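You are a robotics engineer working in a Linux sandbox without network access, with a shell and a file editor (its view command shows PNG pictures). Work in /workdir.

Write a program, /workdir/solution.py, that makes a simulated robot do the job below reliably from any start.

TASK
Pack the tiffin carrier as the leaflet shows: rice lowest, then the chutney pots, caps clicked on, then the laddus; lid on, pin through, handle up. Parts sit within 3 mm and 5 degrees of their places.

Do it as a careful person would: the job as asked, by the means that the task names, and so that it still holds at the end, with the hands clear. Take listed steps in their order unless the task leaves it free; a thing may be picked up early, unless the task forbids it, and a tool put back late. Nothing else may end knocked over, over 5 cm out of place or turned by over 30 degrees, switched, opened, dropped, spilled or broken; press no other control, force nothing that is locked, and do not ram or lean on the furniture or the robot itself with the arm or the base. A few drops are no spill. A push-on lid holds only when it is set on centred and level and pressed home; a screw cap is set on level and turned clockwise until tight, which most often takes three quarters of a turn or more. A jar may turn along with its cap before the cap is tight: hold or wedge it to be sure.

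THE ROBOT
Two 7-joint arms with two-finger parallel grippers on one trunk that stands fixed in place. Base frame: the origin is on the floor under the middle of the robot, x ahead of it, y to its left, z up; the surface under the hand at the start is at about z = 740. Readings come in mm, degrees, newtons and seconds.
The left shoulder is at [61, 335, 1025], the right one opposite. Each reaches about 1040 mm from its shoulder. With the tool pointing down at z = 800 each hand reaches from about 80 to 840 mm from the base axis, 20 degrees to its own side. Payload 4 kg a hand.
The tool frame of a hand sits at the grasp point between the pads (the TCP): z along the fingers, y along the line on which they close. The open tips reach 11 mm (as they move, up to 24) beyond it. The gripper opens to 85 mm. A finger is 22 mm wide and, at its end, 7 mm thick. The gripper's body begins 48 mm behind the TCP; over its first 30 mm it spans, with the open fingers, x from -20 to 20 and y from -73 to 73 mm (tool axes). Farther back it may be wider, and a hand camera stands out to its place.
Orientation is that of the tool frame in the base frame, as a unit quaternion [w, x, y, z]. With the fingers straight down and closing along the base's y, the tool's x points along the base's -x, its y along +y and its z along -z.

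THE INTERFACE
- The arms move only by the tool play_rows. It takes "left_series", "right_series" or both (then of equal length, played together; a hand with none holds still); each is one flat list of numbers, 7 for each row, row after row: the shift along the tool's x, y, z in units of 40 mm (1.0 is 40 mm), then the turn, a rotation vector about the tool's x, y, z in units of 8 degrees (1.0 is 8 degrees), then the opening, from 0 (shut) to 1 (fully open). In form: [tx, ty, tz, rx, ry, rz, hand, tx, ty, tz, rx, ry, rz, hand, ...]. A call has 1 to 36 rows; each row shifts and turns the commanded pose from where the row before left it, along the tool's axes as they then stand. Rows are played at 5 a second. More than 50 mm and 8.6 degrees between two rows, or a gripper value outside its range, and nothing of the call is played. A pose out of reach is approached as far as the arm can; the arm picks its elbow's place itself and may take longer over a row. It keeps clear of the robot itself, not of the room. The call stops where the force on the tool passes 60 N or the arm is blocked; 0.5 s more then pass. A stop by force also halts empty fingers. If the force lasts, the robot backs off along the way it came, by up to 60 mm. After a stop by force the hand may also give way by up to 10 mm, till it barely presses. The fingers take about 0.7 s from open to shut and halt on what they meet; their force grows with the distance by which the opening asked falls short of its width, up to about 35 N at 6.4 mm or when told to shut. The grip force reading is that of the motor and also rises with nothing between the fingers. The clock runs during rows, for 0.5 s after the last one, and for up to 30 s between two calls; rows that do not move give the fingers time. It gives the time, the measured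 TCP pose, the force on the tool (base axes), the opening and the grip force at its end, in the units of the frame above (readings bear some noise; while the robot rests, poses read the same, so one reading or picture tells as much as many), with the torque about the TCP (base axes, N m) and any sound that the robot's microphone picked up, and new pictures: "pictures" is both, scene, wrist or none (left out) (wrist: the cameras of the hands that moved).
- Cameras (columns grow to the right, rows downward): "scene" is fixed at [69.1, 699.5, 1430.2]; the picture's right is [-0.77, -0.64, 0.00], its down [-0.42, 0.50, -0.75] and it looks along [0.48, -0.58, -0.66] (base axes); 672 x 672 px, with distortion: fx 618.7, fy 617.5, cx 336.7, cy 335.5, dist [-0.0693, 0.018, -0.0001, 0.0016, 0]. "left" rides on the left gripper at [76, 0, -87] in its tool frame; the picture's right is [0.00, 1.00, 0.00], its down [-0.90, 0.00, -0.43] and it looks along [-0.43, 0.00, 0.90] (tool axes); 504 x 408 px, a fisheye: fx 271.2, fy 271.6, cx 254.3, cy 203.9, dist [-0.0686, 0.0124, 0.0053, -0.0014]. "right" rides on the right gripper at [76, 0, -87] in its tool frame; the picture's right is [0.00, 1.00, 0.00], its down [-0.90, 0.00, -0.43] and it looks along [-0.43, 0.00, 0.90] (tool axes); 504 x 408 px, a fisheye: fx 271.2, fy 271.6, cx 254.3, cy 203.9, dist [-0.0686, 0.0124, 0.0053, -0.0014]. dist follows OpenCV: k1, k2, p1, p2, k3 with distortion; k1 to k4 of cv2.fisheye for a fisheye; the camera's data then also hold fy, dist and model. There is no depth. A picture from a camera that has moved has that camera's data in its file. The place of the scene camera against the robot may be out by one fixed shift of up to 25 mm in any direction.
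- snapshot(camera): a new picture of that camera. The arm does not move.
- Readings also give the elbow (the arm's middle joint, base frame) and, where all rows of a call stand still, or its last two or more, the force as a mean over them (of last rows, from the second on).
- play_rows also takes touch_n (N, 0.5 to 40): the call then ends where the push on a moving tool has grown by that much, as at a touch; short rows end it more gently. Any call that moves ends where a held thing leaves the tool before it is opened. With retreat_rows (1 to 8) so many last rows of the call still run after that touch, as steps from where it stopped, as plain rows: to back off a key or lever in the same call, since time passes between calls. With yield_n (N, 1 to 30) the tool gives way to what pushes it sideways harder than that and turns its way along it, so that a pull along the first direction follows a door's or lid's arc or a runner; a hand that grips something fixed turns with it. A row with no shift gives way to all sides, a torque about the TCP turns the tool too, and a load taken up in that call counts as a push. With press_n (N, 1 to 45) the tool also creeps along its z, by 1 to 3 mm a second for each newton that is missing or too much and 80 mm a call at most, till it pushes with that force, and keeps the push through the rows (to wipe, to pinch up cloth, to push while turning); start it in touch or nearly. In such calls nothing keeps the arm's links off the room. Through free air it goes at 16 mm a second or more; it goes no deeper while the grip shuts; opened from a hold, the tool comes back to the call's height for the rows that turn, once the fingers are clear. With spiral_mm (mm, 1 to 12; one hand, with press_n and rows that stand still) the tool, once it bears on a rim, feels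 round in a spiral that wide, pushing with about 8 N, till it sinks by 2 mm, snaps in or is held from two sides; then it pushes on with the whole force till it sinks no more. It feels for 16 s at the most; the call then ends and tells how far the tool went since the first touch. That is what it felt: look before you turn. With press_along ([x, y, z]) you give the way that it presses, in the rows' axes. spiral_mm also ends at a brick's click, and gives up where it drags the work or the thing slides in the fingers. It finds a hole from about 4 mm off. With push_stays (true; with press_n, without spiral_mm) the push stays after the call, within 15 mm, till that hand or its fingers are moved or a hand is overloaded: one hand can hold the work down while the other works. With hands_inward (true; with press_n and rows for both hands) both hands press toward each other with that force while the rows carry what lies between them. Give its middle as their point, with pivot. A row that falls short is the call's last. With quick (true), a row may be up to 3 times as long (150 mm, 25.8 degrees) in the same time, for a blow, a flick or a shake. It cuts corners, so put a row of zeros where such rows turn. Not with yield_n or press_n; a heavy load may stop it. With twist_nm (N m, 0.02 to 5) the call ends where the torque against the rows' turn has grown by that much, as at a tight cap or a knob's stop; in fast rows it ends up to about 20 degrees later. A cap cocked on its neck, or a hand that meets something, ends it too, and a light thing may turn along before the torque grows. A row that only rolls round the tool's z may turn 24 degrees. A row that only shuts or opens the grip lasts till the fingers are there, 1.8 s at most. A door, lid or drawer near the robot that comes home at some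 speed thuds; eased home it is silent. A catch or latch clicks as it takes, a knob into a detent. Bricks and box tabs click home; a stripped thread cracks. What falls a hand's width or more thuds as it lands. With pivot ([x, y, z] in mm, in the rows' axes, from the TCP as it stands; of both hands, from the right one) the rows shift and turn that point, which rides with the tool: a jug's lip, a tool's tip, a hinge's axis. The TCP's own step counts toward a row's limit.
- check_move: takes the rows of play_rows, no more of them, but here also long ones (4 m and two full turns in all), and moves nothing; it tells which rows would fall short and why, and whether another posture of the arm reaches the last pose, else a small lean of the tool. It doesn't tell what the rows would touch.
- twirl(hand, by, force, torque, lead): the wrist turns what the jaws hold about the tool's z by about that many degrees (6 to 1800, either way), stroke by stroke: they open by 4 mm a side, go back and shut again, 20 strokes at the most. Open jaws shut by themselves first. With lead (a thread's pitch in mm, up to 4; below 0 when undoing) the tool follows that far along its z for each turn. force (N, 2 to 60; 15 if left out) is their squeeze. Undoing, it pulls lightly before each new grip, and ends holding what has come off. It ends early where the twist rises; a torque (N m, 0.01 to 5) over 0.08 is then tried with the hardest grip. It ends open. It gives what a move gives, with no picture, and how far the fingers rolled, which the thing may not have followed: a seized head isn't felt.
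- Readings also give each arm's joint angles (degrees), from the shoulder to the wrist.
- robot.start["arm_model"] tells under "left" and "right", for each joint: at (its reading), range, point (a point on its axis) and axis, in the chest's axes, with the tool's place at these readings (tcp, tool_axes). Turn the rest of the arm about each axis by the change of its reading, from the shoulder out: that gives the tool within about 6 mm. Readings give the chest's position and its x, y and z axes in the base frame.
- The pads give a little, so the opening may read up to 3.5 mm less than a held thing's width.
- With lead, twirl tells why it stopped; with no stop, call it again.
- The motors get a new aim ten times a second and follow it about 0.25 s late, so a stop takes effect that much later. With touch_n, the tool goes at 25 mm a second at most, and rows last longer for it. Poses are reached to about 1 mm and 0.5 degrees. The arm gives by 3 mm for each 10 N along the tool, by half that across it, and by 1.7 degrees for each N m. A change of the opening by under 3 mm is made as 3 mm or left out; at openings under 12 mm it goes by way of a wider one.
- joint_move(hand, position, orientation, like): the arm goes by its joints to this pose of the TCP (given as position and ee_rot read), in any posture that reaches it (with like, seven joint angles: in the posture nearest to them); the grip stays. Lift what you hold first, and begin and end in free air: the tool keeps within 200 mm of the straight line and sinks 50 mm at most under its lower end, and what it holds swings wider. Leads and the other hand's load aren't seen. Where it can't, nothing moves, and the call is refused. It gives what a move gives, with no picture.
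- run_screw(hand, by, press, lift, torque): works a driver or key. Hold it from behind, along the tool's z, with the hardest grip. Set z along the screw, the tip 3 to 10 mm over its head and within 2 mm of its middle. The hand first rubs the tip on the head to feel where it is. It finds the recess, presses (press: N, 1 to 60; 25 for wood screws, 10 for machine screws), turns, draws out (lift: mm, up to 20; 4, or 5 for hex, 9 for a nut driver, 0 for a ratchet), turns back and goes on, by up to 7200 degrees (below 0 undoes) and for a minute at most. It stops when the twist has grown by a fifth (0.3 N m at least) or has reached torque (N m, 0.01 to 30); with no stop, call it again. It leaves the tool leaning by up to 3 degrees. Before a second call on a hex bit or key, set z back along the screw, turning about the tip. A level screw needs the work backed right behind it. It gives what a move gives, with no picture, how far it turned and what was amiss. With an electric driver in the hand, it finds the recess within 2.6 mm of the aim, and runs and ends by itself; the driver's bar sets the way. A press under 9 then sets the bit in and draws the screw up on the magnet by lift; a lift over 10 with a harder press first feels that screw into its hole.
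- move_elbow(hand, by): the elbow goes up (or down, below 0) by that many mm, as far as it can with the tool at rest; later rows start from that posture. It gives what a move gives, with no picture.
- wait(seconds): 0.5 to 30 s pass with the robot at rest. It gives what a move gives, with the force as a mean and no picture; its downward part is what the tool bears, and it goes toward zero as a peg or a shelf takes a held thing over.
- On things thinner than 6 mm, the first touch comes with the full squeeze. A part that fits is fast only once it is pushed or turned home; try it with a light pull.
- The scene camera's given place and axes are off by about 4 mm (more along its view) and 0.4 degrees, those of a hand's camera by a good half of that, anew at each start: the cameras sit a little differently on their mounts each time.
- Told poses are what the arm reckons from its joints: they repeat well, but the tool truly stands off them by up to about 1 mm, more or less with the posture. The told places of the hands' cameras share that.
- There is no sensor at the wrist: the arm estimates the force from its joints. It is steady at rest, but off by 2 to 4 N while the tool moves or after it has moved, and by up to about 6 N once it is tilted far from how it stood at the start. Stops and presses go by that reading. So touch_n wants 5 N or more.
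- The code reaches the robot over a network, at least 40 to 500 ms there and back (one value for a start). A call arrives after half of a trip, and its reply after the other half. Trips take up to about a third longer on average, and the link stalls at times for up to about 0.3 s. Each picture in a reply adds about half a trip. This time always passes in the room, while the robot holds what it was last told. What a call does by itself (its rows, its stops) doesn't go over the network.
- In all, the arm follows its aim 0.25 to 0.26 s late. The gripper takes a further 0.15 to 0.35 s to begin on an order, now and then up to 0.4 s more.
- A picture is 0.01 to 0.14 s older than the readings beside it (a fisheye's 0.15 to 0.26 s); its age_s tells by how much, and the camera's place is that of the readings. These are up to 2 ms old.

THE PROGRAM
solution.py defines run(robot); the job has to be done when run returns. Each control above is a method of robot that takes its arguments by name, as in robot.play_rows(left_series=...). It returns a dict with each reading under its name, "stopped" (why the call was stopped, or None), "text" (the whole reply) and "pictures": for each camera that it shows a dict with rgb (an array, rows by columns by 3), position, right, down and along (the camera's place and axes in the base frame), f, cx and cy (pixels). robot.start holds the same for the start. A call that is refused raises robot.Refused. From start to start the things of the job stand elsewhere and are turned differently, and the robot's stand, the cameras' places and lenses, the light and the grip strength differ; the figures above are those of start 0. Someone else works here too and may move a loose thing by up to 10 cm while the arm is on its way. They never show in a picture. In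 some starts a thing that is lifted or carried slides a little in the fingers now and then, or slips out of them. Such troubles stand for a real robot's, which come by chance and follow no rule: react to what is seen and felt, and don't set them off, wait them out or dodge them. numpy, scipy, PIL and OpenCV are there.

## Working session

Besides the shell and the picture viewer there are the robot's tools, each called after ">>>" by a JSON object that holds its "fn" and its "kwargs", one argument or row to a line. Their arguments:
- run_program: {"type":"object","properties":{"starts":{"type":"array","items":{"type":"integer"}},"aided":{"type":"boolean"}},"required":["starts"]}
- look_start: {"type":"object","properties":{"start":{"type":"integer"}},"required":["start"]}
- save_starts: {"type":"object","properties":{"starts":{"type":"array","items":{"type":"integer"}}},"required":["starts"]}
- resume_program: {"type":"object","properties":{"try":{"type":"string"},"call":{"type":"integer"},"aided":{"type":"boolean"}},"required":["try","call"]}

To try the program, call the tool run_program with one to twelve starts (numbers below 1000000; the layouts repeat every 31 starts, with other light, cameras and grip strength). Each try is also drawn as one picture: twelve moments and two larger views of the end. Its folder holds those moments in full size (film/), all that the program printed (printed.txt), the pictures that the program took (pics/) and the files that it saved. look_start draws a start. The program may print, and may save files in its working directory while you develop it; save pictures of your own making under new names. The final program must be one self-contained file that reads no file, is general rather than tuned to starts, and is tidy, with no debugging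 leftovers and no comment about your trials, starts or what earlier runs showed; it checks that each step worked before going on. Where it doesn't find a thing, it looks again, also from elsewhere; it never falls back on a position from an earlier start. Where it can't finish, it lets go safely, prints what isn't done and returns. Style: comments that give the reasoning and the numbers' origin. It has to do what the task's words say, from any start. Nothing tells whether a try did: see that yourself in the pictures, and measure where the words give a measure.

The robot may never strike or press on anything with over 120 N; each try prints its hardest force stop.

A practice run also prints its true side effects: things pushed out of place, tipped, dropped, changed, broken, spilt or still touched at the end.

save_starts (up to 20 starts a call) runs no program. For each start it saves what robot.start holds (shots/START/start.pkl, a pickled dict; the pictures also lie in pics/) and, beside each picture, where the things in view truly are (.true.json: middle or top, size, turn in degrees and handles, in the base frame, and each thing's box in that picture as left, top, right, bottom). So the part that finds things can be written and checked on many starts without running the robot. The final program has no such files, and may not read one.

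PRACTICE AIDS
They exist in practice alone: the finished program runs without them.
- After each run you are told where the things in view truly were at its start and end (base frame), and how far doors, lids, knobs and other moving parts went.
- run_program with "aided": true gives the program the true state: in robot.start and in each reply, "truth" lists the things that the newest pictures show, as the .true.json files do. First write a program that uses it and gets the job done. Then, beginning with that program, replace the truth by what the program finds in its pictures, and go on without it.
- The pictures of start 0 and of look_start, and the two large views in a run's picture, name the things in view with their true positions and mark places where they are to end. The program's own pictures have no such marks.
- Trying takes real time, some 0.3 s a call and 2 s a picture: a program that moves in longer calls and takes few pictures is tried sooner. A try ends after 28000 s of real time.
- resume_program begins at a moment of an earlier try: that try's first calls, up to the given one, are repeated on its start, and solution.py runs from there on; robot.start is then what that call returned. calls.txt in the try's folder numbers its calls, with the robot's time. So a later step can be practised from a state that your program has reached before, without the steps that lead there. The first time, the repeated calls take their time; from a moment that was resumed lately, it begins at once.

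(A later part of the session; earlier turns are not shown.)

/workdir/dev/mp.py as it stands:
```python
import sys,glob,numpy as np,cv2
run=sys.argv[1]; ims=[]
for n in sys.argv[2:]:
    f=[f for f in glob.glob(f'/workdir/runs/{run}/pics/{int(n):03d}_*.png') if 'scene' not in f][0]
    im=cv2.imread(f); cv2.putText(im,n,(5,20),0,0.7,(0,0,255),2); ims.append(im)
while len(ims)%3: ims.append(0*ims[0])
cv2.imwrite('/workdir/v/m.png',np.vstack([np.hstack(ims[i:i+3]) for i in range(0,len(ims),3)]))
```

```bash
cd /workdir/dev; cat s6.py
```

```text
# ---------------------------------------------------------------- carrying

# Where the pin's tip may truly be, as mm (down, aside); a hole leaves it 2 mm of play. Bearing on the upright's top
# turns it up by 1.5 mm, and its weight turns it down.
PIN_SEARCH = ((-1.5, 0), (-1.5, 2.5), (-1.5, -2.5), (1.5, 0), (-4.5, 0), (4.5, 0), (1.5, 2.5), (1.5, -2.5), (7.5, 0))
SLIDES = np.arange(-20, 20.1, 0.5)  # things slide straight up or down in the fingers


class Carry:
    """One thing's way in one hand, from its stand to its place."""

    def __init__(self, scene, stand, low=False):
        self.scene, self.source, self.low = scene, stand, low
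        self.arm, self.thing, self.hold = stand[:3]
        self.in_hand = None                # the thing's pose in tool axes, while it is held
        self.taken = self.first = None     # that pose as the fingers closed, and a picture of it
        self.slid = 0.0                    # how far it has slid since
        self.heard = self.arm.rig.clicks   # a cap may click as early as it is set down
        self.number = None                 # of the step that packs it
        self.aim = self.seen = None        # in frame axes: where it is to stand, and where it was last seen
        self.grasp = None                  # in frame axes: the tool's pose that holds it there, counted from its foot
        self.left_at = None                # the tool's pose as it let go there, until that has gone into `grasp`

    @property
    def top(self):
        """The TCP's height for crossing the table."""
        if self.low and self.in_hand:
            return self.source.pose.out(self.hold.tool.p)[2] + LOW
        return self.scene.top(self.thing)

    def way_up(self, tool, slant=False):
        return self.arm.ascent(tool, slant, self.top)

    def rise(self, slant=False):
        self.arm.play(self.way_up(self.arm.pose, slant)[1:], still=2)

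    def lower(self, way):
        """Goes down a way up, feeling for anything that has come into it."""
        for stop in way[::-1]:
            if self.arm.feel(stop, 5):
                self.scene.touches.append(self.arm.pose)
                raise Trouble(f"something is in the way of the {self.thing.name}")

    def sight(self, by):
        view, thing = self.arm.look(), self.thing
        if thing.in_view(view) and not thing.refit([view], by):
            raise Trouble(f"the {thing.name} is no longer where it was")
        return view

    def reach(self, action):
        """Brings the fingers down round the thing, acts and rises again.

        Someone may move it at any time, so it is looked at from the top, halfway and between the fingers.
        """
        arm, thing, slant = self.arm, self.thing, self.source.slant
        thing.pose = self.source.pose

        def way():
            return self.way_up(thing.pose @ self.hold.tool, slant)

        arm.travel(way()[-1], opening=self.hold.opening)
        self.scene.check_around(thing, self.sight(10))
        try:
            self.lower(way()[4:-1:3])
            self.sight(4)
            # Among other things, or rolled so that one of them meets the table, the fingers close where they stop.
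            if isinstance(thing, Fallen) or abs(way()[0].R[2, 1]) > 0.05:
                self.lower(way()[2:3])
                arm.feel(way()[0], 3)
            else:
                self.lower([way()[0], way()[2]] if slant else way()[:1])
            if not thing.still_there(arm.look()):
                raise Trouble(f"the {thing.name} is no longer where it was")
            action(self)
        finally:
            if self.in_hand is None:
                arm.pivot = np.zeros(3)
                if arm.opening != self.hold.opening:
                    arm.grip(self.hold.opening)
                self.rise(slant)
            else:
                arm.play(self.scene.bent_inward(self.source, self.way_up(arm.pose, slant))[1:], still=2)

    def squeeze(self, lightly=False):
        arm, hold = self.arm, self.hold
        if self.thing.shape == "laddu":
            # 2.5 mm short of its width gives about 6 N. With less than that, the fingers chatter.
            arm.grip(37.6)
            if arm.width < 39.9:
                asked = arm.width - 2.5
                arm.grip(44)  # the opening only follows changes of over 3 mm
                arm.grip(asked)
        else:
            # 2 mm short of a thing's width gives some 10 N, 4 mm 20 N and 7 mm the full 35 N.
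            arm.grip(hold.width - (2 if lightly else 4 if self.thing.shape == "pot" else 7.5))
        if not self.grips() or arm.width > hold.width + 4:
            raise Trouble(f"the fingers missed the {self.thing.name}")

    def grips(self):
        """Whether something keeps the fingers from the opening asked.

        Free ones read up to 0.5 mm over it and, unless they are nearly shut, no force.
        """
        arm = self.arm
        return arm.width > arm.opening + 1.3 or arm.opening > 20 and arm.read("finger_force") > 1.5

    def close(self):
        seen, planned = self.arm.pose.inverse() @ self.thing.pose, self.hold.tool.inverse()
        self.squeeze()
        self.first = self.arm.look()
        # The jaws centre a thing along their closing line, and a tier's wall across it too; the rest is as it was seen.
        self.in_hand = self.taken = planned.moved((seen.p - planned.p) * (self.thing.shape != "tier", 0, 1))
        self.arm.pivot = self.in_hand.out(PIN_TIP / 2 * X * (self.thing.shape == "pin"))

    def draw_out(self):
        """Takes the pin and frees it from the frame. If that fails it is let go, as lifting it would tip the carrier."""
        self.close()
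        try:
            self.arm.move(self.arm.pose.moved(self.thing.way_out(self.scene.frame)), step=5, still=2)
        except Trouble:
            self.release()
            raise

    def release(self):
        self.arm.grip(self.hold.release)
        self.in_hand, self.arm.pivot = None, np.zeros(3)

    def let_go(self):
        """Releases the thing at its place in the frame."""
        self.left_at = self.arm.pose
        self.release()

    def slide_marks(self, view):
        """How well a view shows the load at each of the SLIDES."""
        thing, moves = self.thing, np.array(shifts(1, *np.outer(SLIDES, Z)))
        found = [evidence(thing.outline, border, view.tool @ self.taken, [view], moves)
                 for border in (None, thing.kind.border)]
        return gaussian_filter1d(sum(total / max(count, 1) for total, count in found), 2)

    def track(self, view):
        """Follows a slide once the load shows clearly at another height, and hardly at the present one.

        Only the change since the first picture counts, which leaves the camera's errors out.
        """
        first, now = self.slide_marks(self.first) * (np.abs(SLIDES) <= 4), self.slide_marks(view)
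        slides = SLIDES - SLIDES[first.argmax()]
        if 0.6 * first.max() < now.max() and now[np.abs(slides - self.slid) <= 1].max() < 0.6 * now.max():
            self.slid = slides[now.argmax()]
            self.in_hand = self.taken.moved(self.slid * Z @ view.tool.R)

    def look(self):
        """A picture past the load, whose pose in the fingers is checked first."""
        view, thing = self.arm.look(), self.thing
        if not self.grips():
            raise Slip(f"the {thing.name} has left the hand")
        if thing.is_round:
            self.track(view)
        thing.pose = view.tool @ self.in_hand
        return view.without(thing.hull()) if thing.is_round else view

    def head_end(self, view, glare=np.inf):
        """The last row of the picture that shows the held pin's red head, or anything brighter than the glare."""
        column, row = np.int32(view.project(view.tool.out(self.taken.p)))
        tones = view.tones[:row + 35, column - 12:column + 13]
        head = (tones @ (1, 0.5, 0) > 0.62) | (tones[..., 2] > glare)  # 0.62 lies between red and wood
        return np.flatnonzero(head.mean(1) > 0.25).max(initial=0)

    def check_hold(self, view):
        """The fittings leave no room for a load that has slid far; it has to be taken anew."""
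        if self.thing.shape == "pin":  # 9 rows are 4 mm of slide or 16 degrees of droop; a highlight bleaches the red
            slid = self.head_end(view, 0.5) < self.head_end(self.first) - 8
        else:
            slid = abs(self.slid) > 7
        if slid:
            raise Trouble(f"the {self.thing.name} has slid in the fingers")

    def set_down(self, goal, early):
        """Lowers the load until it bears. Returns whether that is no more than `early` mm above the goal."""
        arm = self.arm
        if self.thing.shape == "laddu":  # its light hold would slide before a touch is felt
            arm.feel(goal.moved(0.5 * Z), 3)
        elif not arm.feel(goal.moved(-20 * Z), 2):
            raise Trouble(f"the {self.thing.name} finds nothing to stand on")
        return arm.pose.p[2] - goal.p[2] < early

    def shift_to(self, goal):
        """Moves a load that stands in the frame by a few mm, just off its floor."""
        goal = goal.lifted_to(self.arm.pose.p[2])
        self.arm.move(self.arm.pose.moved(2 * Z), goal.moved(2 * Z), step=2, still=2)
        self.set_down(goal, 3)

    def turn_upright(self):
        """Between the strokes the fingers stay on either side of the thing, so that it can't roll off."""
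        arm, thing = self.arm, self.thing
        arm.pivot = (tip_reach(self.hold.width) - PAD) * Z
        rolls = thing.shape == "cap" and thing.tilt == 180
        for start, end in strokes(self.source):
            arm.move(arm.pose.moved(3 * Z), start.moved(3 * Z), start, step=6, still=2)
            self.squeeze(lightly=rolls)
            arm.move(start.moved(18 * Z), end.moved(18 * Z), end.moved(8 * Z), step=6, still=2)
            self.set_down(end, 0)
            if rolls:
                # On its rim a cap would topple back. It is rolled 40 degrees further, turning between the pads.
                return arm.move(arm.pose.moved(polar(-18, thing.yaw, -4)), step=3, still=2)
            arm.grip(self.hold.opening)

    def leave(self, stand):
        """Puts the load down on the table."""
        arm = self.arm

        def way():
            return self.way_up(stand.pose @ self.in_hand.inverse(), stand.slant)

        arm.travel(way()[-1], top=self.top)
        self.look()
        try:
            self.lower(way()[3:-1:3])
            self.look()
            if not self.set_down(way()[0], 22):
                raise Trouble(f"something is in the way of the {self.thing.name}")
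            self.release()
            self.thing.pose = stand.pose
        finally:
            self.rise(stand.slant)

    def sight_frame(self, R):
        """Looks at the frame from above. Past any load but the pin, too little shows for more than a fine correction."""
        arm, frame = self.arm, self.scene.frame
        arm.travel(arm.viewpoint(frame.pose.p, frame.pose.R @ R, self.top), top=self.top)
        view = self.look()
        if self.thing.is_round:
            found = frame.fit([view], shifts(4, X, Y)) or frame.shows_rim(view)
        else:
            found = frame.refit([view], 14)
        if not found:
            raise Trouble("the frame is no longer where it was")
        self.check_hold(view)
        return view

    def pack(self, fitting, pot=None):
        """Lowers the load to its place in the frame, a cap onto its pot."""
        arm, frame = self.arm, self.scene.frame
        place = Pose(at_height(pot.seen if pot else self.aim, self.aim[2]), fitting.place.R)

        def goal():
            return frame.pose @ place.moved(miss) @ self.in_hand.inverse()

        # A load that lands on a rim, 5 mm (a cap 7 mm) too high, is tried again a little to each side. Not so the
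        # lid, which could catch on an upright and swing in the fingers: it is let go there, and nudged in later.
        early = {"cap": 5, "lid": 9}.get(self.thing.shape, 3.2)
        for miss in (0 * X, *polar(1.5, heading(place.p) + np.array([180, 60, 300]))):
            view = self.sight_frame(place.R @ self.in_hand.R.T)
            seen = pot and frame.holds(pot.thing, place.p - CAP_SEAT * Z, view)
            if seen is not None:
                place = Pose(at_height(seen, place.p[2]), place.R)
            arm.move(goal().moved(fitting.entry), step=30, still=2)
            try:
                self.lower([goal().moved(25 * Z)])
                self.check_hold(self.look())
                self.lower([goal().moved(10 * Z)])
                if self.set_down(goal(), early):
                    if pot:
                        self.click(frame.pose @ Pose(self.aim, place.R) @ self.in_hand.inverse())
                    return self.let_go()
            finally:
                self.rise()
        raise Trouble(f"the {self.thing.name} does not come to rest at its height")

    def inspect(self, frame, view):
        """Finds the packed thing in a view from above. Returns whether it is there."""
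        seen = frame.holds(self.thing, self.aim if self.seen is None else at_height(self.seen, self.aim[2]), view)
        if seen is not None:
            self.seen = seen
            if self.left_at:
                self.grasp, self.left_at = (frame.pose.inverse() @ self.left_at).moved(-seen), None
        return seen is not None

    def nudge(self, frame):
        """Takes the packed thing again as it was left, and moves it to its aim."""
        arm = self.arm
        start = (frame.pose @ self.grasp.moved(self.seen)).lifted_to(TABLE + self.aim[2] + self.hold.tool.p[2])
        arm.travel(arm.drawn_in(start.lifted_to(CRUISE)), opening=self.hold.release)
        arm.move(start.moved(max(TABLE + FRAME_TOP + 40 - start.p[2], 20) * Z))
        try:
            self.lower([start])
            self.squeeze()
            off = arm.pose.R @ (start.into(arm.pose.p) * (1, 0, 1))  # along the closing line, the jaws take that out
            self.shift_to(start.moved(flat(off + frame.pose.R @ (self.aim - self.seen))))
        finally:
            self.let_go()
            self.rise()

    @property
    def clicked(self):
        return self.arm.rig.clicks > self.heard

    def press(self):
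        """Pushes straight down, harder and harder, until the cap clicks or the fingers slide down over it."""
        arm, level = self.arm, self.arm.pose.p[2]
        # The arm gives twice as much along the tool as across it: this way of creeping pushes straight down.
        along, resting = unit((-Z @ arm.pose.R) * (0.5, 0.5, 1)), arm.read("force")[2]
        for force in (12, 20, 26, 32, 38, 45):
            if not self.clicked and arm.pose.p[2] > level - 5:
                arm.play([], still=8, press_n=force, press_along=[float(v) for v in along])
        for _ in range(4):  # the arm's springing, 0.3 mm for each newton, is taken back the way it came
            push = arm.read("force")[2] - resting
            if push > 3:
                arm.move(arm.pose.moved(-(0.3 * push + 0.8) * arm.pose.R @ along), step=4, still=2)
< truncated lines 311-510 >
...ame.split()[-1], "cap"):  # what could be taken for it
                    rest = [view.without(thing.hull()) for view in rest]
            return examine(name, frame.spots_inside(), rest)

        stray = next(filter(None, map(find, self.missing_small())), None)
        for carry in layer:
            if not stray and carry.thing not in scene.inside and carry.thing.shape != "cap":
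                self.book(carry, False)
                stray = find(carry.thing.name)
        return stray

    def find_stray(self):
        """Looks for a small thing that the survey has missed, in the frame and at odd spots. The clearest find counts."""
        best = self.search_frame()
        for p in self.scene.odd if self.missing_small() else ():
            if best is None or best.strength < 0.33:
                found = self.look_closely(self.missing_small(), p)
                best = max(filter(None, (best, found)), key=lambda thing: thing.strength, default=None)
        if best:
            self.scene.loose.append(best)
            self.scene.odd = [p for p in self.scene.odd if self.missing() and apart(p, best.pose.p) > 40]

    def stand_up(self, thing):
        """Brings a fallen thing upright onto the table, looking after each move how it has come to lie."""
        scene, name = self.scene, thing.name
        for _ in range(6):
            if not isinstance(thing, Fallen):
                return
            stand = scene.turning_stand(thing, thing.pose)
            if stand:
                self.take(stand, Carry.turn_upright)
            if stand or self.shift_low(thing) or self.set_aside(thing):
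                thing = self.follow(thing, 40)  # a cap falls over by 32 mm
            elif not thing.on_table:
                scene.give += 4
            elif not self.make_room(thing):
                break
        raise Trouble(f"the {name} can't be stood upright")

    def shift_low(self, thing):
        take = thing.on_table and self.scene.any_stand(thing)
        leave = take and self.scene.low_way(take)
        if leave:
            self.take(take, low=True).leave(leave)
        return bool(leave)

    def take_stock(self, moved):
        """After a setback: makes sure how things lie, and stands up on the table what has fallen."""
        scene, last = self.scene, self.carry
        for thing in moved:
            if thing.shape in Fallen.SHAPES:
                self.follow(thing)
        for carry in self.packed.values():
            carry.left_at = None  # the frame may have been moved since
        if scene.frame.raised > FOLDED + 10:  # the pin has to be seen to first
            self.swing_handle(FOLDED)
        if scene.frame.stacked == 4 and self.missing():
            self.free_pin()
        if last and last.number is not None and last.thing.shape not in Fallen.SHAPES and last.thing.name in self.missing():
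            self.book(last)  # it may have dropped into its place
        for carry in self.uppermost():
            if carry.thing.shape not in Fallen.SHAPES:
                self.confirm(carry)
        for _ in range(6):
            self.find_stray()
            fallen = [thing for thing in scene.loose if isinstance(thing, Fallen)]
            if not fallen:
                break
            self.stand_up(fallen[0])
        if self.missing() and self.setbacks < 2:  # later on, it may come to light as others are packed
            raise Trouble("not found: " + ", ".join(self.missing()))
        if self.packed:
            self.true_up(self.overview(self.uppermost()[-1].arm))

    def close_views(self, arm, point):
        """Views of a point of the table from 200 mm off, from as many as three sides."""
        views, obstacles = [], self.scene.obstacles()
        for lean, yaw in product((0, 20, -40, -20), range(0, 360, 20)):
            R = pointing_down(yaw, lean)
            way = arm.ascent(Pose(at_height(point, TABLE) - 110 * R[:, 2], R))
            if len(views) < 3 and all(apart(way[0].out(arm.mount), view.camera.p) > 110 for view in views) \
                    and arm.ease(way[0]) > 1 and all(clearance(arm.balls(p, FULL_OPENING), obstacles) > 15 for p in way):
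                self.use(arm).travel(*way[::-1], opening=FULL_OPENING)
                views.append(arm.look())
        return views

    def overview(self, arm, attempt=0):
        """A picture from above the frame, with an upright on either side and the fingers out of the way."""
        frame = self.scene.frame
        poses = [arm.viewpoint(frame.pose.p, pointing_down(frame.pose.yaw + yaw, lean))
                 for lean in (-20, -10, 0, 10) for yaw in (270, 90, 240, 300, 60, 120)]
        misses = [apart(pose.out(arm.mount), frame.pose.p) + 999 * (arm.ease(pose) < -1) for pose in poses]
        self.use(arm).travel(poses[np.argsort(np.maximum(misses, 30), kind="stable")[attempt]], opening=FULL_OPENING)
        view = arm.look()
        if not self.todo or frame.raised > FOLDED:
            frame.find_handle(view)
        if not frame.refit([view], 6):
            raise Trouble("the frame is no longer where it was")
        return view

    def take(self, stand, action=Carry.close, low=False):
        self.use(stand.arm)
        self.carry = Carry(self.scene, stand, low)
        self.carry.reach(action)
        return self.carry

    def set_aside(self, thing, kept=(), then=None):
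        way = self.scene.way_aside(thing, kept, then)
        if way:
            self.take(way[0]).leave(way[1])
        return bool(way)

    def make_room(self, thing):
        """Sets the nearest neighbour aside that stands within a hand's width of the thing."""
        around = np.array([(*thing.pose.p, thing.kind.radius + 90)])
        gaps = {t: clearance(around, [t.posts()]) for t in self.scene.loose if t is not thing}
        return any(self.set_aside(t, kept=[around]) for t in sorted(gaps, key=gaps.get) if gaps[t] < 0)

    def side_views(self, pose):
        """Views of what lies along a pose's x axis. The pin's height shows only in views from both sides."""
        arm = self.use(self.arm_near(pose.p))
        R = pointing_down(heading(arm.shoulder - pose.p), -20)
        return [arm.travel(arm.viewpoint(pose.out((80, side, 0)), R)) or arm.look() for side in (-110, 110, 0)]

    def lay_pin_flat(self, pin):
        pin.locate(self.side_views(pin.pose))
        if not (self.set_aside(pin, then=PIN_STEP) or self.set_aside(pin)):
            raise Trouble("the pin can't be reached")

    def free_pin(self):
        """Lays the pin on the table if it hangs part of the way out of the frame, or lies on the lid."""
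        scene, frame = self.scene, self.scene.frame
        pin = Pin("pin", standing(frame.pose.out(UPRIGHT_X * X)))
        found = pin.locate_aloft(self.side_views(frame.pose))
        if found and np.linalg.norm(frame.pose.into(pin.pose.p) - STEPS[PIN_STEP].place) > 8:  # less can be nudged
            way = scene.way_down(pin)
            if not way:
                raise Trouble("the pin can't be reached")
            self.take(way[0], Carry.draw_out).leave(way[1])
            scene.loose.append(pin)

    def prepare(self):
        """Lays the pin flat, and puts the empty frame where the hands can work in it."""
        scene = self.scene
        if not self.packed and (not scene.suits(scene.frame.pose, 1.5) or scene.shuts_in(scene.frame.pose, scene.loose)):
            scene.goal = scene.frame_goal()
        for pin in [t for t in scene.loose if t.shape == "pin" and not t.is_flat]:
            self.lay_pin_flat(pin)
        while scene.goal:
            for thing in scene.in_the_way(scene.goal.p):
                if not self.set_aside(thing):
                    raise Trouble(f"the {thing.name} is in the way")
            take, leave = scene.frame_way(scene.goal)
            self.take(take).leave(leave)
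            self.overview(take.arm)
            if abs(wrap(leave.pose.yaw - scene.goal.yaw)) < 1:
                scene.goal = None

    def plan(self, number):
        """A stand and a fitting for a step. A thing out of reach or hemmed in is first put elsewhere."""
        scene, name = self.scene, STEPS[number].name
        for _ in range(4):
            things = [t for t in scene.loose if t.name == name and not isinstance(t, Fallen)]
            if not things:
                raise Trouble(f"no upright {name} is to be seen")
            things.sort(key=lambda t: apart(t.pose.p, scene.frame.pose.p), reverse=True)
            way = scene.direct_way(number, [(t, t.pose) for t in things])
            if way:
                return way
            if not (any(self.set_aside(t, then=number) for t in things) or self.make_room(things[0])):
                break
        raise Trouble(f"the {name} can't be brought to its place")

    def step(self, number):
        stand, fitting = self.plan(number)
        scene, thing = self.scene, stand.thing
        if thing.shape == "pin":
            self.overview(stand.arm)
        carry = self.take(stand)
        carry.number, carry.grasp = number, Pose(0 * Z, fitting.place.R) @ stand.hold.tool
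        # The aim lies halfway between the leaflet's place in the frame and that in the tier below.
        carry.aim = fitting.place.p + self.offset / 2 * (thing.shape != "pin")
        if thing.shape == "pin":
            carry.thread(fitting)
        else:
            carry.pack(fitting, self.packed[number - len(POT_SLOTS)] if thing.shape == "cap" else None)
        scene.loose.remove(thing)
        self.book(carry)
        view = self.confirm(carry)
        scene.fresh, scene.touches, scene.setbacks, self.setbacks = False, [], 0, 0
        self.true_up(view)

    def confirm(self, carry):
        """A view from above that shows a packed thing at its place. For a cap, its click is proof enough."""
        for attempt in range(3):
            view = self.overview(carry.arm, attempt)
            if carry.inspect(self.scene.frame, view) or attempt == 2 and carry.thing.shape == "cap":
                return view
        self.book(carry, False)
        raise Trouble(f"the {carry.thing.name} is not at its place")

    def follow_stack(self, view):
        """Keeps the aims of the small things up with their tier, which pressing on the caps drags by 1 or 2 mm."""
        top = self.packed[max(number for number, carry in self.packed.items() if carry.thing.is_big)]
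        if top.inspect(self.scene.frame, view):
            self.offset = flat(top.seen)
        for carry in self.uppermost():
            if carry.thing.shape in Fallen.SHAPES:
                carry.aim = STEPS[carry.number].place + self.offset / 2

    def true_up(self, view):
        """Nudges the uppermost things to their places; a hand that packs one may also have brushed the next."""
        frame = self.scene.frame

        def excess(carry):
            # A pot shifts again under its cap. Of the 3 mm allowed, over half is left for the picture's error.
            return apart(carry.seen, carry.aim) - {"pot": 2.5, "tier": 1, "lid": 1}.get(carry.thing.shape, 1.2)

        for nudges_left in range(4, -1, -1):
            self.follow_stack(view)
            worst = max((c for c in self.uppermost() if c.inspect(frame, view)), key=excess, default=None)
            if not (worst and excess(worst) > 0 and nudges_left):
                return
            self.use(worst.arm)
            worst.nudge(frame)
            view = self.overview(worst.arm)

    def swing_handle(self, goal):
        """Swings the handle by its grip, until a picture shows it at an angle."""
        frame = self.scene.frame
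        arm, R = next(handle_ways(self.arms, frame.pose), (None, None))
        if arm is None:
            raise Trouble("the handle can't be reached")
        for each in self.arms:
            each.cruise = TABLE + HINGE_Z + HANDLE_REACH + 45
        for _ in range(4):
            self.overview(arm)
            if abs(goal - frame.raised) < 3:
                return
            start = handle_grasp(frame.pose, R, frame.raised)
            arc = np.linspace(frame.raised, goal, round(abs(goal - frame.raised) / 2.5) + 1)
            arm.travel(*arm.ascent(start)[:2:-1], opening=30)
            try:
                if not arm.feel(start, 5):
                    # A light pinch lets the grip roll. Near the top even that lifts the carrier, so the pads only push.
                    for steep, part in groupby(arc, lambda raised: raised > 50):
                        arm.grip(15 if steep else 11.5)
                        arm.play([handle_grasp(frame.pose, R, raised) for raised in part], still=2)
            except Slip as slip:
                print(slip)
            finally:
                arm.grip(30)
                arm.move(arm.pose.moved(-20 * arm.pose.R[:, 2]), step=10)
        raise Trouble("the handle does not stay where it is put")

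    def finish(self):
        """Raises the handle. Nothing holds the pin in its holes, so that is looked at last."""
        self.swing_handle(RAISED)
        pin = self.packed[PIN_STEP]
        self.confirm(pin)
        if apart(pin.seen, pin.aim) > 4:  # 1 mm more than is allowed, as the frame is now found by its lid
            raise Trouble("the pin has shifted")
        self.finished = True

    def put_down(self):
        """Frees the hand, on free table if there is any."""
        carry, scene = self.carry, self.scene
        if carry is None or carry.in_hand is None:
            return
        carry.low, kept = False, [np.array([(*scene.frame.pose.p, 250)])]  # the frame may have been moved by 100 mm
        for _ in range(4):
            if not carry.grips():
                break
            stand = carry.thing is not scene.frame and scene.free_stand(carry.arm, carry.thing, carry.hold, kept)
            try:
                return carry.leave(stand or carry.source)
            except Trouble as trouble:
                print(trouble)
                kept.append(np.array([(*(stand or carry.source).pose.p, 80)]))
        else:
            carry.arm.feel(carry.arm.pose.lifted_to(TABLE), 5)
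        carry.release()

    def run(self):
        for arm in self.arms:
            arm.park()
        while not self.finished and self.setbacks < 10 and self.surveys < 50:
            try:
                self.put_down()
                self.take_stock(self.survey())
                self.prepare()
                while self.todo:
                    self.step(self.todo[0])
                self.finish()
            except Trouble as trouble:
                print(trouble)
                self.setbacks += not isinstance(trouble, Slip)  # slips come by chance, and are no fault of the way
        self.put_down()
        self.use(None)


def run(robot):
    job = Job(robot)
    try:
        job.run()
    except Trouble as trouble:
        print(trouble)
    if not job.finished:
        print("Not done:", ", ".join([STEPS[number].name for number in job.todo] + ["handle"]))
```

```bash
cd /workdir/dev; sed -n 308,515p s6.py
```

```text
            push = arm.read("force")[2] - resting
            if push > 3:
                arm.move(arm.pose.moved(-(0.3 * push + 0.8) * arm.pose.R @ along), step=4, still=2)

    def press_with_tips(self, held):
        """Lets the cap go, presses its middle with the lowest edge of the shut fingers, and takes it again."""
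        arm, across = self.arm, held.R[:, 0]
        tips = tips_at(held.out(self.in_hand.out(self.thing.kind.height * Z)) + PAD * np.sign(across[2]) * across, held.R, 0)
        arm.grip(self.hold.release)
        arm.move(held.moved(25 * Z), step=10)
        arm.grip(0)
        arm.move(tips.moved(8 * Z), step=5, still=2)
        if arm.feel(tips.moved(-12 * Z), 2):
            self.press()
        arm.move(tips.moved(8 * Z), held.moved(25 * Z), step=5)
        arm.grip(self.hold.release)
        self.lower([held])
        self.squeeze()

    def click(self, goal):
        """Presses the cap until it clicks. That drags the pot aside by some 3 mm, so it is then put at the goal."""
        level = self.arm.pose.p[2]
        with suppress(Trouble):  # once it has clicked, the cap must be let go whatever happens
            self.press()
            if not self.clicked:  # a weak grip bears only 20 N, which is less than some caps take
                self.press_with_tips(self.arm.pose.lifted_to(level))
            if self.clicked:
                self.shift_to(goal)
        if not self.clicked:
            raise Trouble("the cap does not click")

    def thread(self, fitting):
        """Pushes the pin through both uprights."""
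        arm, frame, place = self.arm, self.scene.frame, fitting.place

        def goal(tip, z=HOLE_Z):
            return frame.pose @ Pose((tip + PIN_TIP, 0, z), place.R) @ self.in_hand.inverse()

        def strain():
            view = self.look()
            self.check_hold(view)
            return np.array([arm.read("force") @ frame.pose.R[:, 0], frame.tipping(view)])

        def goes_to(tip, free):
            """A pin that misses a hole tips the carrier by 2 degrees, with 3 to 5 N. One sign alone may be noise."""
            now = arm.pose.out(self.in_hand.out(PIN_TIP * X))
            arm.move(arm.pose.moved(frame.pose.out((tip, 0, HOLE_Z)) - now), step=3, still=3)
            return (strain() - free) @ (1, 1.5) < 4.5

        def passes(hole):
            arm.move(goal(hole + 7), step=6, still=3)
            free = strain()
            return goes_to(hole - 12, free) and goes_to(hole - 22, free)

        for down, aside in PIN_SEARCH:
            self.in_hand = self.taken
            self.sight_frame(place.R @ self.in_hand.R.T)
            # A pin that has drooped in the fingers is turned back by bearing its end on the upright's top.
            arm.travel(*self.way_up(goal(UPRIGHT_X - 30, FRAME_TOP + 1))[::-1], top=self.top)
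            arm.move(*(goal(UPRIGHT_X + tip, FRAME_TOP + 10) for tip in (-30, 14)), goal(UPRIGHT_X + 14), step=10)
            self.in_hand = self.taken @ Pose(0 * X, turn((0, down, aside), np.degrees(1 / PIN_TIP)))
            try:
                if passes(UPRIGHT_X) and passes(-UPRIGHT_X):
                    arm.move(goal(place.p[0] - PIN_TIP), step=4, still=2)
                    self.let_go()
                    return arm.move(arm.pose.moved(-50 * arm.pose.R[:, 2]), step=15)
            finally:
                if self.in_hand is not None:
                    arm.move(goal(UPRIGHT_X + 14), step=8)
        raise Trouble("the pin does not find its holes")


# --------------------------------------------------------------------- job

# Bearing, distance, roll and lean of the views over the table; the rolled ones help to calibrate.
SURVEY = ((22, 380, 0, -20), (22, 600, 0, -20), (-18, 600, 0, -20), (-18, 380, 0, -20), (0, 500, 100, 0), (0, 500, -100, 0))


class Job:
    def __init__(self, robot):
        self.rig = Rig(robot)
        self.arms = list(self.rig.arms)
        self.scene = self.carry = self.active = None
        self.packed = {}           # the carry of each step that is done, by the step's number
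        self.offset = np.zeros(3)  # how far the top tier stands off the frame's middle
        self.surveys, self.setbacks, self.finished = 0, 0, False

    @property
    def todo(self):
        return [number for number in range(len(STEPS)) if number not in self.packed]

    def missing(self):
        return Counter(STEPS[number].name for number in self.todo) - Counter(thing.name for thing in self.scene.loose)

    def missing_small(self):
        return [name for name in self.missing() if name.split()[-1] in Fallen.SHAPES]

    def book(self, carry, done=True):
        """Counts a step as done, or as no longer done."""
        if done:
            self.packed[carry.number] = carry
        else:
            del self.packed[carry.number]
        self.scene.frame.stack(sum(c.thing.is_big for c in self.packed.values()), self.scene.frame.raised)

    def uppermost(self):
        """The carries of the packed things that a hand can get at."""
        layer = {}
        for number, carry in sorted(self.packed.items()):
            # A tier or the lid hides all that came before, and the hand can't get at it under what comes after.
            layer = {slot: c for slot, c in layer.items() if not (c.thing.is_big or carry.thing.is_big)}
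            layer[round(heading(STEPS[number].place))] = carry
        return list(layer.values())

    def arm_near(self, p):
        return min(self.arms, key=lambda arm: apart(arm.shoulder, p))

    def use(self, arm):
        """Only one arm is over the table at a time; with None, neither is."""
        if self.active not in (None, arm):
            self.active.park()
        self.active = arm
        return arm

    def sweep(self, arm, stations, skew):
        views = []
        for bearing, far, roll, lean in stations:
            pose = arm.station((bearing + skew) * arm.side, far + 2 * skew, arm.cruise + 20, roll * arm.side, lean)
            self.use(arm).travel(arm.drawn_in(pose), opening=FULL_OPENING)
            views.append(arm.look())
        return views

    def survey(self):
        """Finds what is left to pack, each time from other places. Returns what has moved since the last time."""
        wanted = Counter(["frame"] + [STEPS[number].name for number in self.todo])
        before, skew = self.scene, (0, 9, -9)[self.surveys % 3]
        self.surveys += 1
        self.use(None)
        views = {arm: self.sweep(arm, SURVEY, skew) for arm in self.arms[::-1]}
        table = TableMap(sum(views.values(), []))
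        for arm in self.arms:
            outer = [(62, far, 0, -20) for far in (600, 380)
                     if table.on_table[table.cells(arm.station(62 * arm.side, far, 0).p)]]
            views[arm] += self.sweep(arm, outer, skew)
        if not before:  # an arm that sees too little of the table to calibrate on has no work there either
            errors = {arm: calibrate(views[arm]) for arm in self.arms}
            views = {arm: views[arm] for arm in self.arms if errors[arm] is not None}
        table = TableMap(sum(views.values(), []))
        known, stack = [], (0, FOLDED)
        if before:
            doubtful = [t for t in before.loose if isinstance(t, Fallen)] + [self.carry and self.carry.thing]
            known = [t for t in (before.frame, *before.loose) if t not in doubtful and t.stays(table.views)]
            stack = before.frame.stacked, before.frame.raised
        things = find_things(table, wanted, known, *stack)
        frame = next((thing for thing in things if thing.name == "frame"), None)
        if frame is None:
            raise Trouble("the frame is not to be seen")
        if frame.is_up and abs(wrap(frame.pose.yaw - before.frame.pose.yaw)) > 90:  # it looks the same both ways round
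            frame.pose = standing(frame.pose.p, frame.pose.yaw + 180)
        self.arms = [arm for arm in self.arms if arm in views]
        self.scene = scene = Scene(table, things, self.arms, self.setbacks, before.touches if before else [])
        if self.missing():
            scene.mark_odd_spots()
        table.forget_pictures()
        for arm in () if before else self.arms:
            # Views from close over free table tell the camera's shift from its turn.
            spots = islice(scene.free_poses(Thing("tier", standing(Z)), [arm]), 1)
            error = calibrate(views[arm] + [view for spot in spots for view in self.close_views(arm, spot.p)])
            arm.mount_error = errors[arm] if error is None else error
        self.use(None)
        return [thing for thing in scene.loose if before and thing not in known]

    def look_closely(self, names, p, reach=16):
        """Which of the small things lies near a place on the table, and how; None if none does."""
        arm, spots = self.arm_near(p), self.scene.spots_around(p, reach)
        views = self.close_views(arm, p) or [self.use(arm).travel(arm.viewpoint(p, arm.pose.R)) or arm.look()]
        return next(filter(None, (examine(name, spots, views) for name in names if len(spots))), None)

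    def follow(self, thing, reach=16):
        """Puts what a close look shows in the place of a small thing, and returns it. A fallen pot may be any."""
        self.scene.loose.remove(thing)
        names = sorted((name for name in KINDS if name.endswith(thing.shape)), key=lambda name: name != thing.name)
        found = self.look_closely(names, thing.pose.p, reach)
        self.scene.loose += filter(None, [found])
        return found

    def search_frame(self):
        """A missing small thing that lies in the top tier, else a packed one that has been knocked; or None."""
        scene, frame = self.scene, self.scene.frame
        layer = [carry for carry in self.uppermost() if carry.thing.shape in Fallen.SHAPES]
        if frame.stacked not in (1, 2, 3) or not (layer or self.missing_small()):
            return None
        arm = self.arm_near(frame.pose.p)
        views = [self.overview(arm)]
        for p in frame.pose.out(polar(55, (90, 210, 330))):
            arm.travel(arm.viewpoint(p, views[0].tool.R))
            views.append(arm.look())
        scene.inside = [carry.thing for carry in layer if any(carry.inspect(frame, view) for view in views)]

        def find(name):
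            rest = views
            for thing in scene.inside:
                if thing.shape in (name.split()[-1], "cap"):  # what could be taken for it
                    rest = [view.without(thing.hull()) for view in rest]
            return examine(name, frame.spots_inside(), rest)

        stray = next(filter(None, map(find, self.missing_small())), None)
        for carry in layer:
```

```bash
cd /workdir/dev; python3 mp.py 063_start1738 450 452 462 489 492 494 496 498 501 505 509 514
```

```text
(no output)
```

View /workdir/v/m.png

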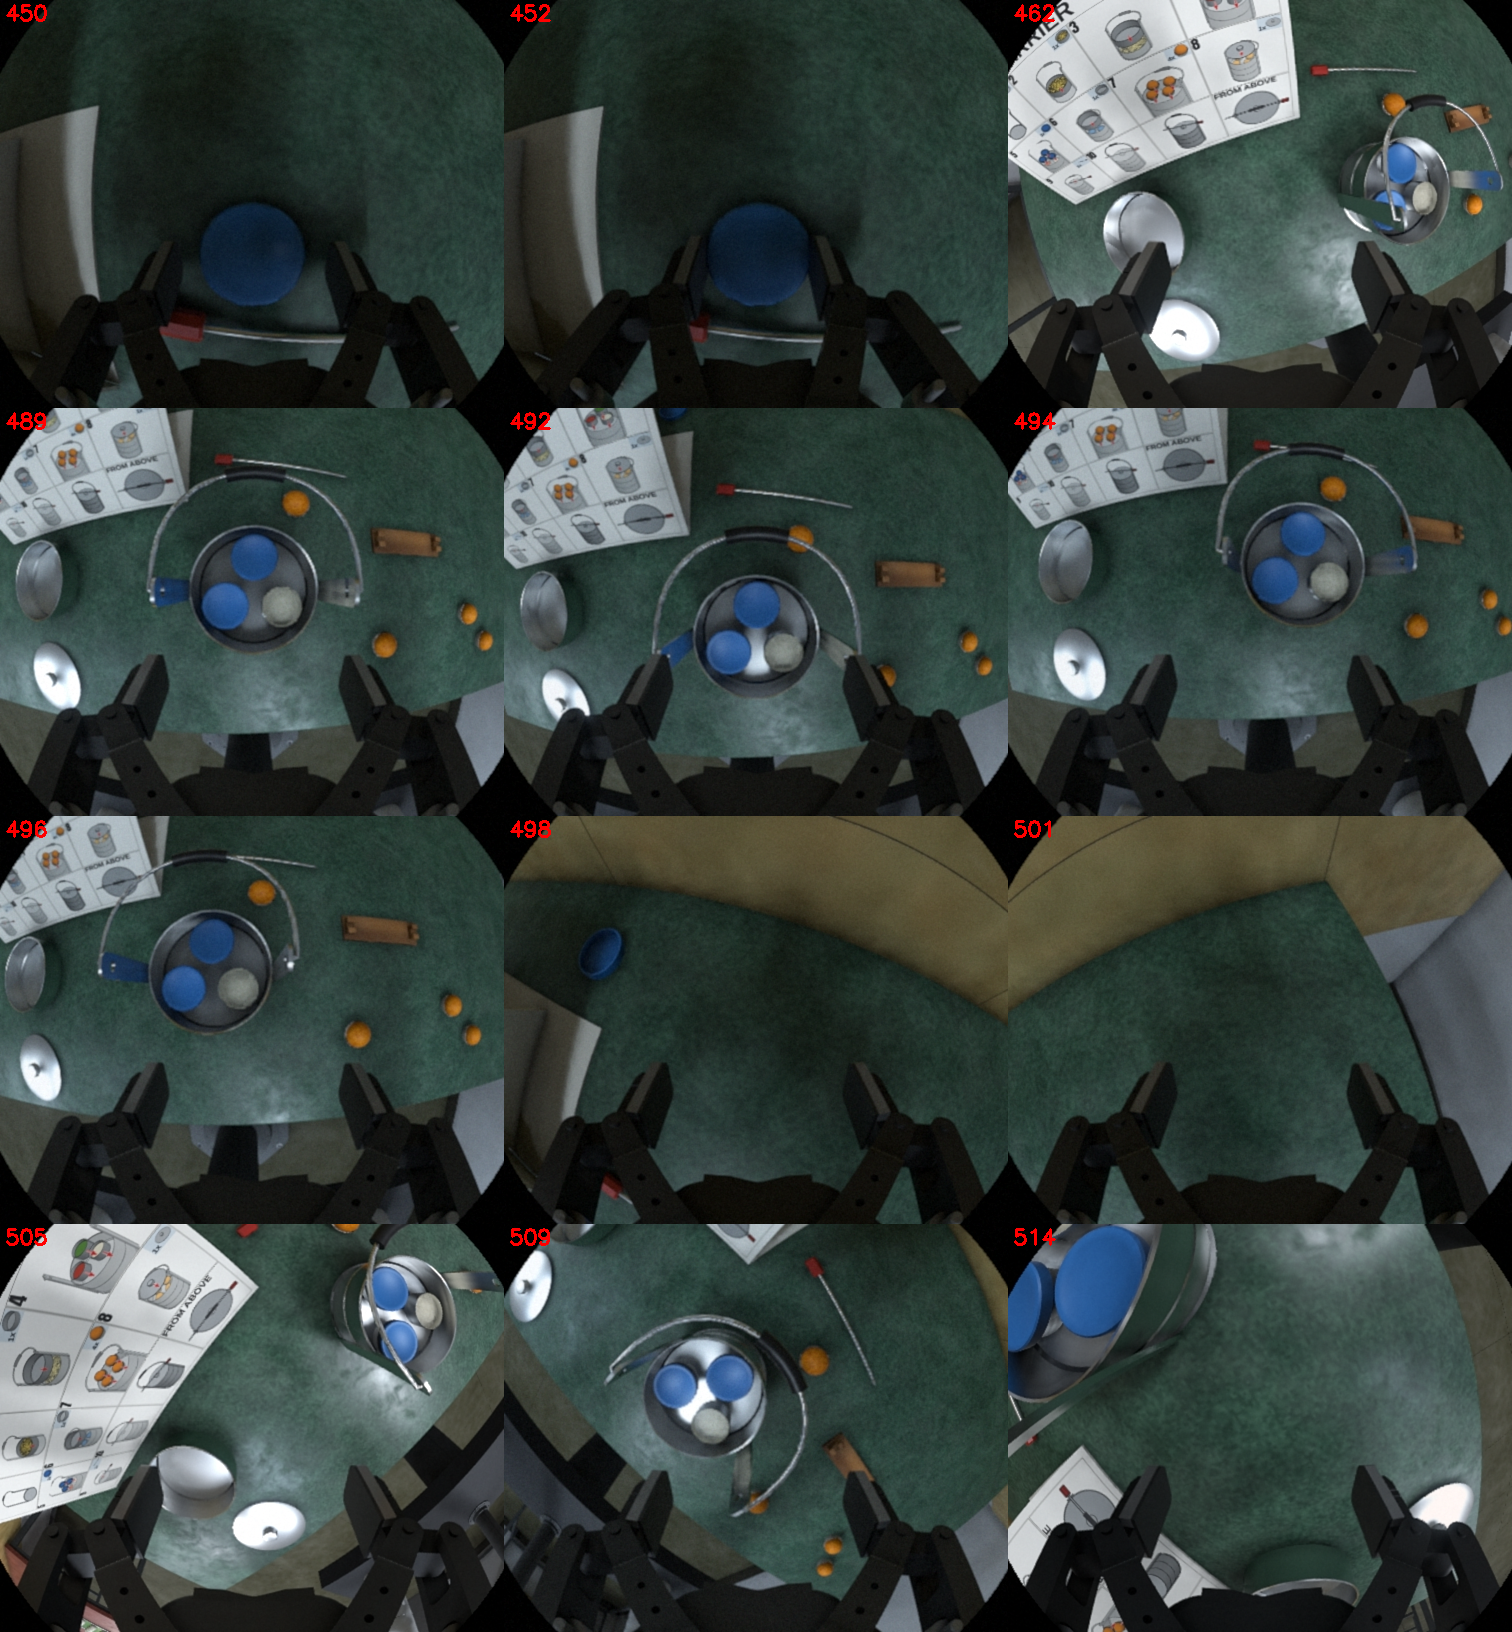

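```bash
cd /workdir/dev; cat s2.py
```

```text
# -------------------------------------------------------------------- arms

UPPER_ARM, FOREARM, WRIST_TO_TCP = 420.8, 314.3, 309.2  # from the arm model's joint points
ROW_MM, ROW_DEGREES, FULL_OPENING = 40.0, 8.0, 85.0     # units of play_rows
CRUISE = TABLE + 280  # here a held tier, 53 mm under the TCP, passes 20 mm over the frame


class Arm:
    """One arm, moved along straight legs with its elbow up."""

    def __init__(self, rig, name):
        self.rig, self.name = rig, name
        self.side = 1 if name == "left" else -1
        chest = np.array(rig.reading["chest position"], float)
        first, second = rig.reading["arm_model"][name]["point"][:2]
        self.shoulder = chest + at_height(first, second[2])
        self.opening = FULL_OPENING  # as commanded
        self.cruise = CRUISE         # the height at which it crosses the table
        self.pivot = np.zeros(3)     # the point, in tool axes, that keeps to straight lines
        self.mount, self.mount_error = None, np.zeros(6)
        self.parking = self.station(40 * self.side, 400, 1130, -90 * self.side)

    def read(self, what):
        return self.rig.reading[f"{self.name}_{what}"]

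    @property
    def pose(self):
        w, x, y, z = self.read("ee_rot")
        return Pose(self.read("position"), Rotation.from_quat([x, y, z, w]).as_matrix())

    @property
    def width(self):
        return float(self.read("grip_width"))

    def station(self, bearing, far, z, roll=0.0, lean=0.0):
        """A pose as seen from the shoulder; at a roll of 0 the camera is on the far side."""
        return Pose(at_height(self.shoulder + polar(far, bearing), z), pointing_down(bearing + 180 + roll, lean))

    def posture(self, pose):
        """The elbow-up posture for a pose."""
        to_wrist = pose.p - WRIST_TO_TCP * pose.R[:, 2] - self.shoulder
        far = np.linalg.norm(to_wrist)
        d = min(max(far, 150), UPPER_ARM + FOREARM - 1)
        pitch = np.arccos(to_wrist[2] / far) - np.arccos((UPPER_ARM ** 2 + d * d - FOREARM ** 2) / (2 * UPPER_ARM * d))
        upper = unit(flat(to_wrist)) * np.sin(pitch) + Z * np.cos(pitch)
        fore = unit(to_wrist * d / far - UPPER_ARM * upper)
        return dict(far=far, bearing=heading(to_wrist), pitch=np.degrees(pitch), fore=fore,
                    elbow=angle_between(upper, fore), wrist=angle_between(fore, pose.R[:, 2]),
                    roll=-heading(fore @ pose.R))

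    def reach(self, pose):
        """Margin, roughly in degrees, to a straight elbow and to the end of joint 6."""
        q = self.posture(pose)
        return min((722 - q["far"]) / 2, 110 - q["wrist"])

    def ease(self, pose):
        """Margin to all limits of the arm; a pose can be used from 0 up."""
        q = self.posture(pose)
        return min(self.reach(pose), (q["far"] - 300) / 2, q["wrist"] - 18,
                   156 - abs(q["roll"]), 80 - abs(self.side * q["bearing"] - 20))

    def drawn_in(self, pose):
        """The pose, drawn towards the shoulder as far as the arm's reach asks."""
        inward = unit(flat(self.shoulder - pose.p))
        for _ in range(12):
            margin = self.reach(pose)
            if margin > -0.2:
                break
            pose = pose.moved(inward * (0.5 - 2.2 * margin))
        return pose

    def balls(self, pose, width):
        """Hand, wrist joint and forearm at a pose, for `clearance`."""
        wrist = pose.p - WRIST_TO_TCP * pose.R[:, 2]
        forearm = wrist - np.outer((0, 50, 100, 150), self.posture(pose)["fore"])
        return np.vstack([placed(pose, hand_balls(round(width))), np.column_stack([forearm, np.full(4, 55)])])

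    def wound(self, pose):
        """The pose's yaw and tilt, the yaw counted so that joint 7 needn't cross its stop.

        The stop lies where the camera points back along the forearm.
        """
        q, (yaw, tilt) = self.posture(pose), yaw_and_tilt(pose.R)
        near = q["bearing"] + 180 - q["roll"]
        return np.array([near + wrap(yaw - near), *tilt])

    def legs(self, stops, step):
        """Poses through the stops, one for a row, with a gentle start and end of each leg.

        The tilt turns along with the yaw, which keeps a load level. Short
        steps turn slowly too: the wrist lags, and would cut a fast swing by 4 mm.
        """
        poses = []
        for a, b in zip(stops, stops[1:]):
            first, change = self.wound(a), self.wound(b) - self.wound(a)
            if abs(wrap(change[0])) < 10:
                change[0] = wrap(change[0])
            start, way = a.out(self.pivot), b.out(self.pivot) - a.out(self.pivot)
            count = int(np.ceil(max(np.linalg.norm(way) / step, np.linalg.norm(change) / min(step / 2, 7.5), 1e-6)))
            for share in np.cumsum([0.5] + [1.0] * (count - 1) + [0.5]) / count:
                yaw, *tilt = first + share * change
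                R = turn(Z, yaw) @ turn(tilt, 1) @ DOWN
                poses.append(Pose(start + share * way - R @ self.pivot, R))
        return poses

    def ascent(self, pose, slant=False, top=0.0):
        """Poses from this one up to a height, upright or slanting with the tool, drawn in to stay in reach."""
        back = slant * flat(pose.R[:, 2]) / pose.R[2, 2]
        rise = max((top or self.cruise) - pose.p[2], 0)
        heights = [h for h in (5, 15, *range(35, 300, 25)) if h < rise - 4] + [rise]
        return [pose] + [self.drawn_in(pose.moved(h * Z + max(h - 15, 0) * back)) for h in heights]

    def crossing(self, start, goal):
        return [self.drawn_in(p) for p in self.legs([start, goal], 36)[:-1]] + [goal]

    def play(self, poses, opening=None, still=0, **options):
        """Plays the poses, one a row. Returns whether that ended at a touch.

        Rows are counted from the measured pose, which takes out the arm's sag.
        """
        if opening is not None:
            self.opening = float(np.clip(opening, 0, FULL_OPENING))
        poses = list(poses)
        poses += [poses[-1] if poses else self.pose] * still
        while poses:
            here, series = self.pose, []
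            while poses and len(series) < 36 * 7:
                step = here.inverse() @ poses[0]
                row = np.concatenate([step.p / ROW_MM, turn_vector(step.R) / ROW_DEGREES])
                length = max(np.linalg.norm(row[:3]) / 1.2, np.linalg.norm(row[3:]) / 1.05)
                if length > 1:  # more than a row may take
                    row /= np.ceil(length)
                    here = here @ Pose(row[:3] * ROW_MM, turn(row[3:], ROW_DEGREES))
                else:
                    here = poses.pop(0)
                series += [*map(float, row), self.opening / FULL_OPENING]
            reply = self.rig.call("play_rows", **{f"{self.name}_series": series}, **options)
            if reply["stopped"] and "touch_n" in options and "as was asked" in reply["stopped"]:
                return True
            if reply["stopped"]:
                kind = Slip if "left the tool" in reply["stopped"] else Trouble
                raise kind(f"the {self.name} arm was {reply['stopped'].split(';')[0]}")
            if "out of reach" in reply["text"] and difference(self.pose, here) > 3:
                raise OutOfReach(f"the {self.name} arm can't reach its goal")
        return False

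    def move(self, *stops, step=40.0, **options):
        return self.play(self.legs([self.pose, *stops], step), **options)

    def feel(self, goal, step):
        """Moves until something is met, and returns whether it was.

        The force reading wanders by up to 4 N, so a touch must come twice at one place.
        """
        last = None
        while self.move(goal, step=step, touch_n=6, still=2):
            if last is not None and np.linalg.norm(self.pose.p - last) < 2:
                return True
            last = self.pose.p
        return False

    def travel(self, *stops, top=0.0, **options):
        """Rises, crosses to the first stop and goes on through the others.

        Two still rows end it, as a picture is up to 0.26 s older than its readings.
        """
        up = self.ascent(self.pose, top=top)
        self.play(up[1:] + self.crossing(up[-1], stops[0]) + list(stops[1:]), still=2, **options)
        # The arm spreads each roll over its joints, which swings the elbow aside; joint 3 shows how far.
        _, pitch, swing = self.read("joint angles")[:3]
        if abs(swing) > 25 and pitch > 10:
            self.rig.call("move_elbow", hand=self.name, by=150)

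    def grip(self, opening):
        """Sets the opening. A thing that is lost as the fingers close still lies between them, so they go on."""
        for _ in range(3):
            with suppress(Slip):
                self.play([], opening, still=3)
                break

    def park(self):
        """Rises from any posture and goes by the joints into the elbow-up one, beside the work."""
        up = self.ascent(self.pose, top=self.cruise + 40)
        near = at_height(self.shoulder + 400 * unit(flat(up[-1].p - self.shoulder)), 1110)
        with suppress(OutOfReach):  # in another posture the arm reaches less far, but it still rises
            self.play(up[1:] + self.legs([up[-1], Pose(near, pointing_down(yaw_and_tilt(up[-1].R)[0]))], 40))
        q = self.posture(self.parking)
        like = [-self.side * q["bearing"], q["pitch"], 0, q["elbow"], 0, q["wrist"], self.side * q["roll"]]
        x, y, z, w = Rotation.from_matrix(self.parking.R).as_quat()
        self.rig.call("joint_move", hand=self.name, position=[float(v) for v in self.parking.p],
                      orientation=[float(v) for v in (w, x, y, z)], like=[float(v) for v in like])

    def viewpoint(self, point, R, z=0.0):
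        """The pose that has the camera above the point, as far as the arm reaches."""
        return self.drawn_in(Pose(at_height(point - R @ self.mount, z or self.cruise), R))

    def look(self):
        picture = self.rig.call("snapshot", camera=self.name)["pictures"][self.name]
        if self.mount is None:
            self.mount = self.pose.into(picture["position"])
        return View(picture, self.pose, self.width, self.mount, self.mount_error)


class Rig:
    """The robot and its latest readings."""

    def __init__(self, robot):
        self.robot, self.reading = robot, dict(robot.start)
        self.arms = (Arm(self, "right"), Arm(self, "left"))
        self.clicks = 0  # heard so far

    def call(self, control, **arguments):
        try:
            reply = getattr(self.robot, control)(**arguments)
        except self.robot.Refused as refusal:
            raise Trouble(f"{control} was refused: {refusal}") from None
        self.reading.update(reply)
        self.clicks += "snap" in reply["text"]
        return reply
```

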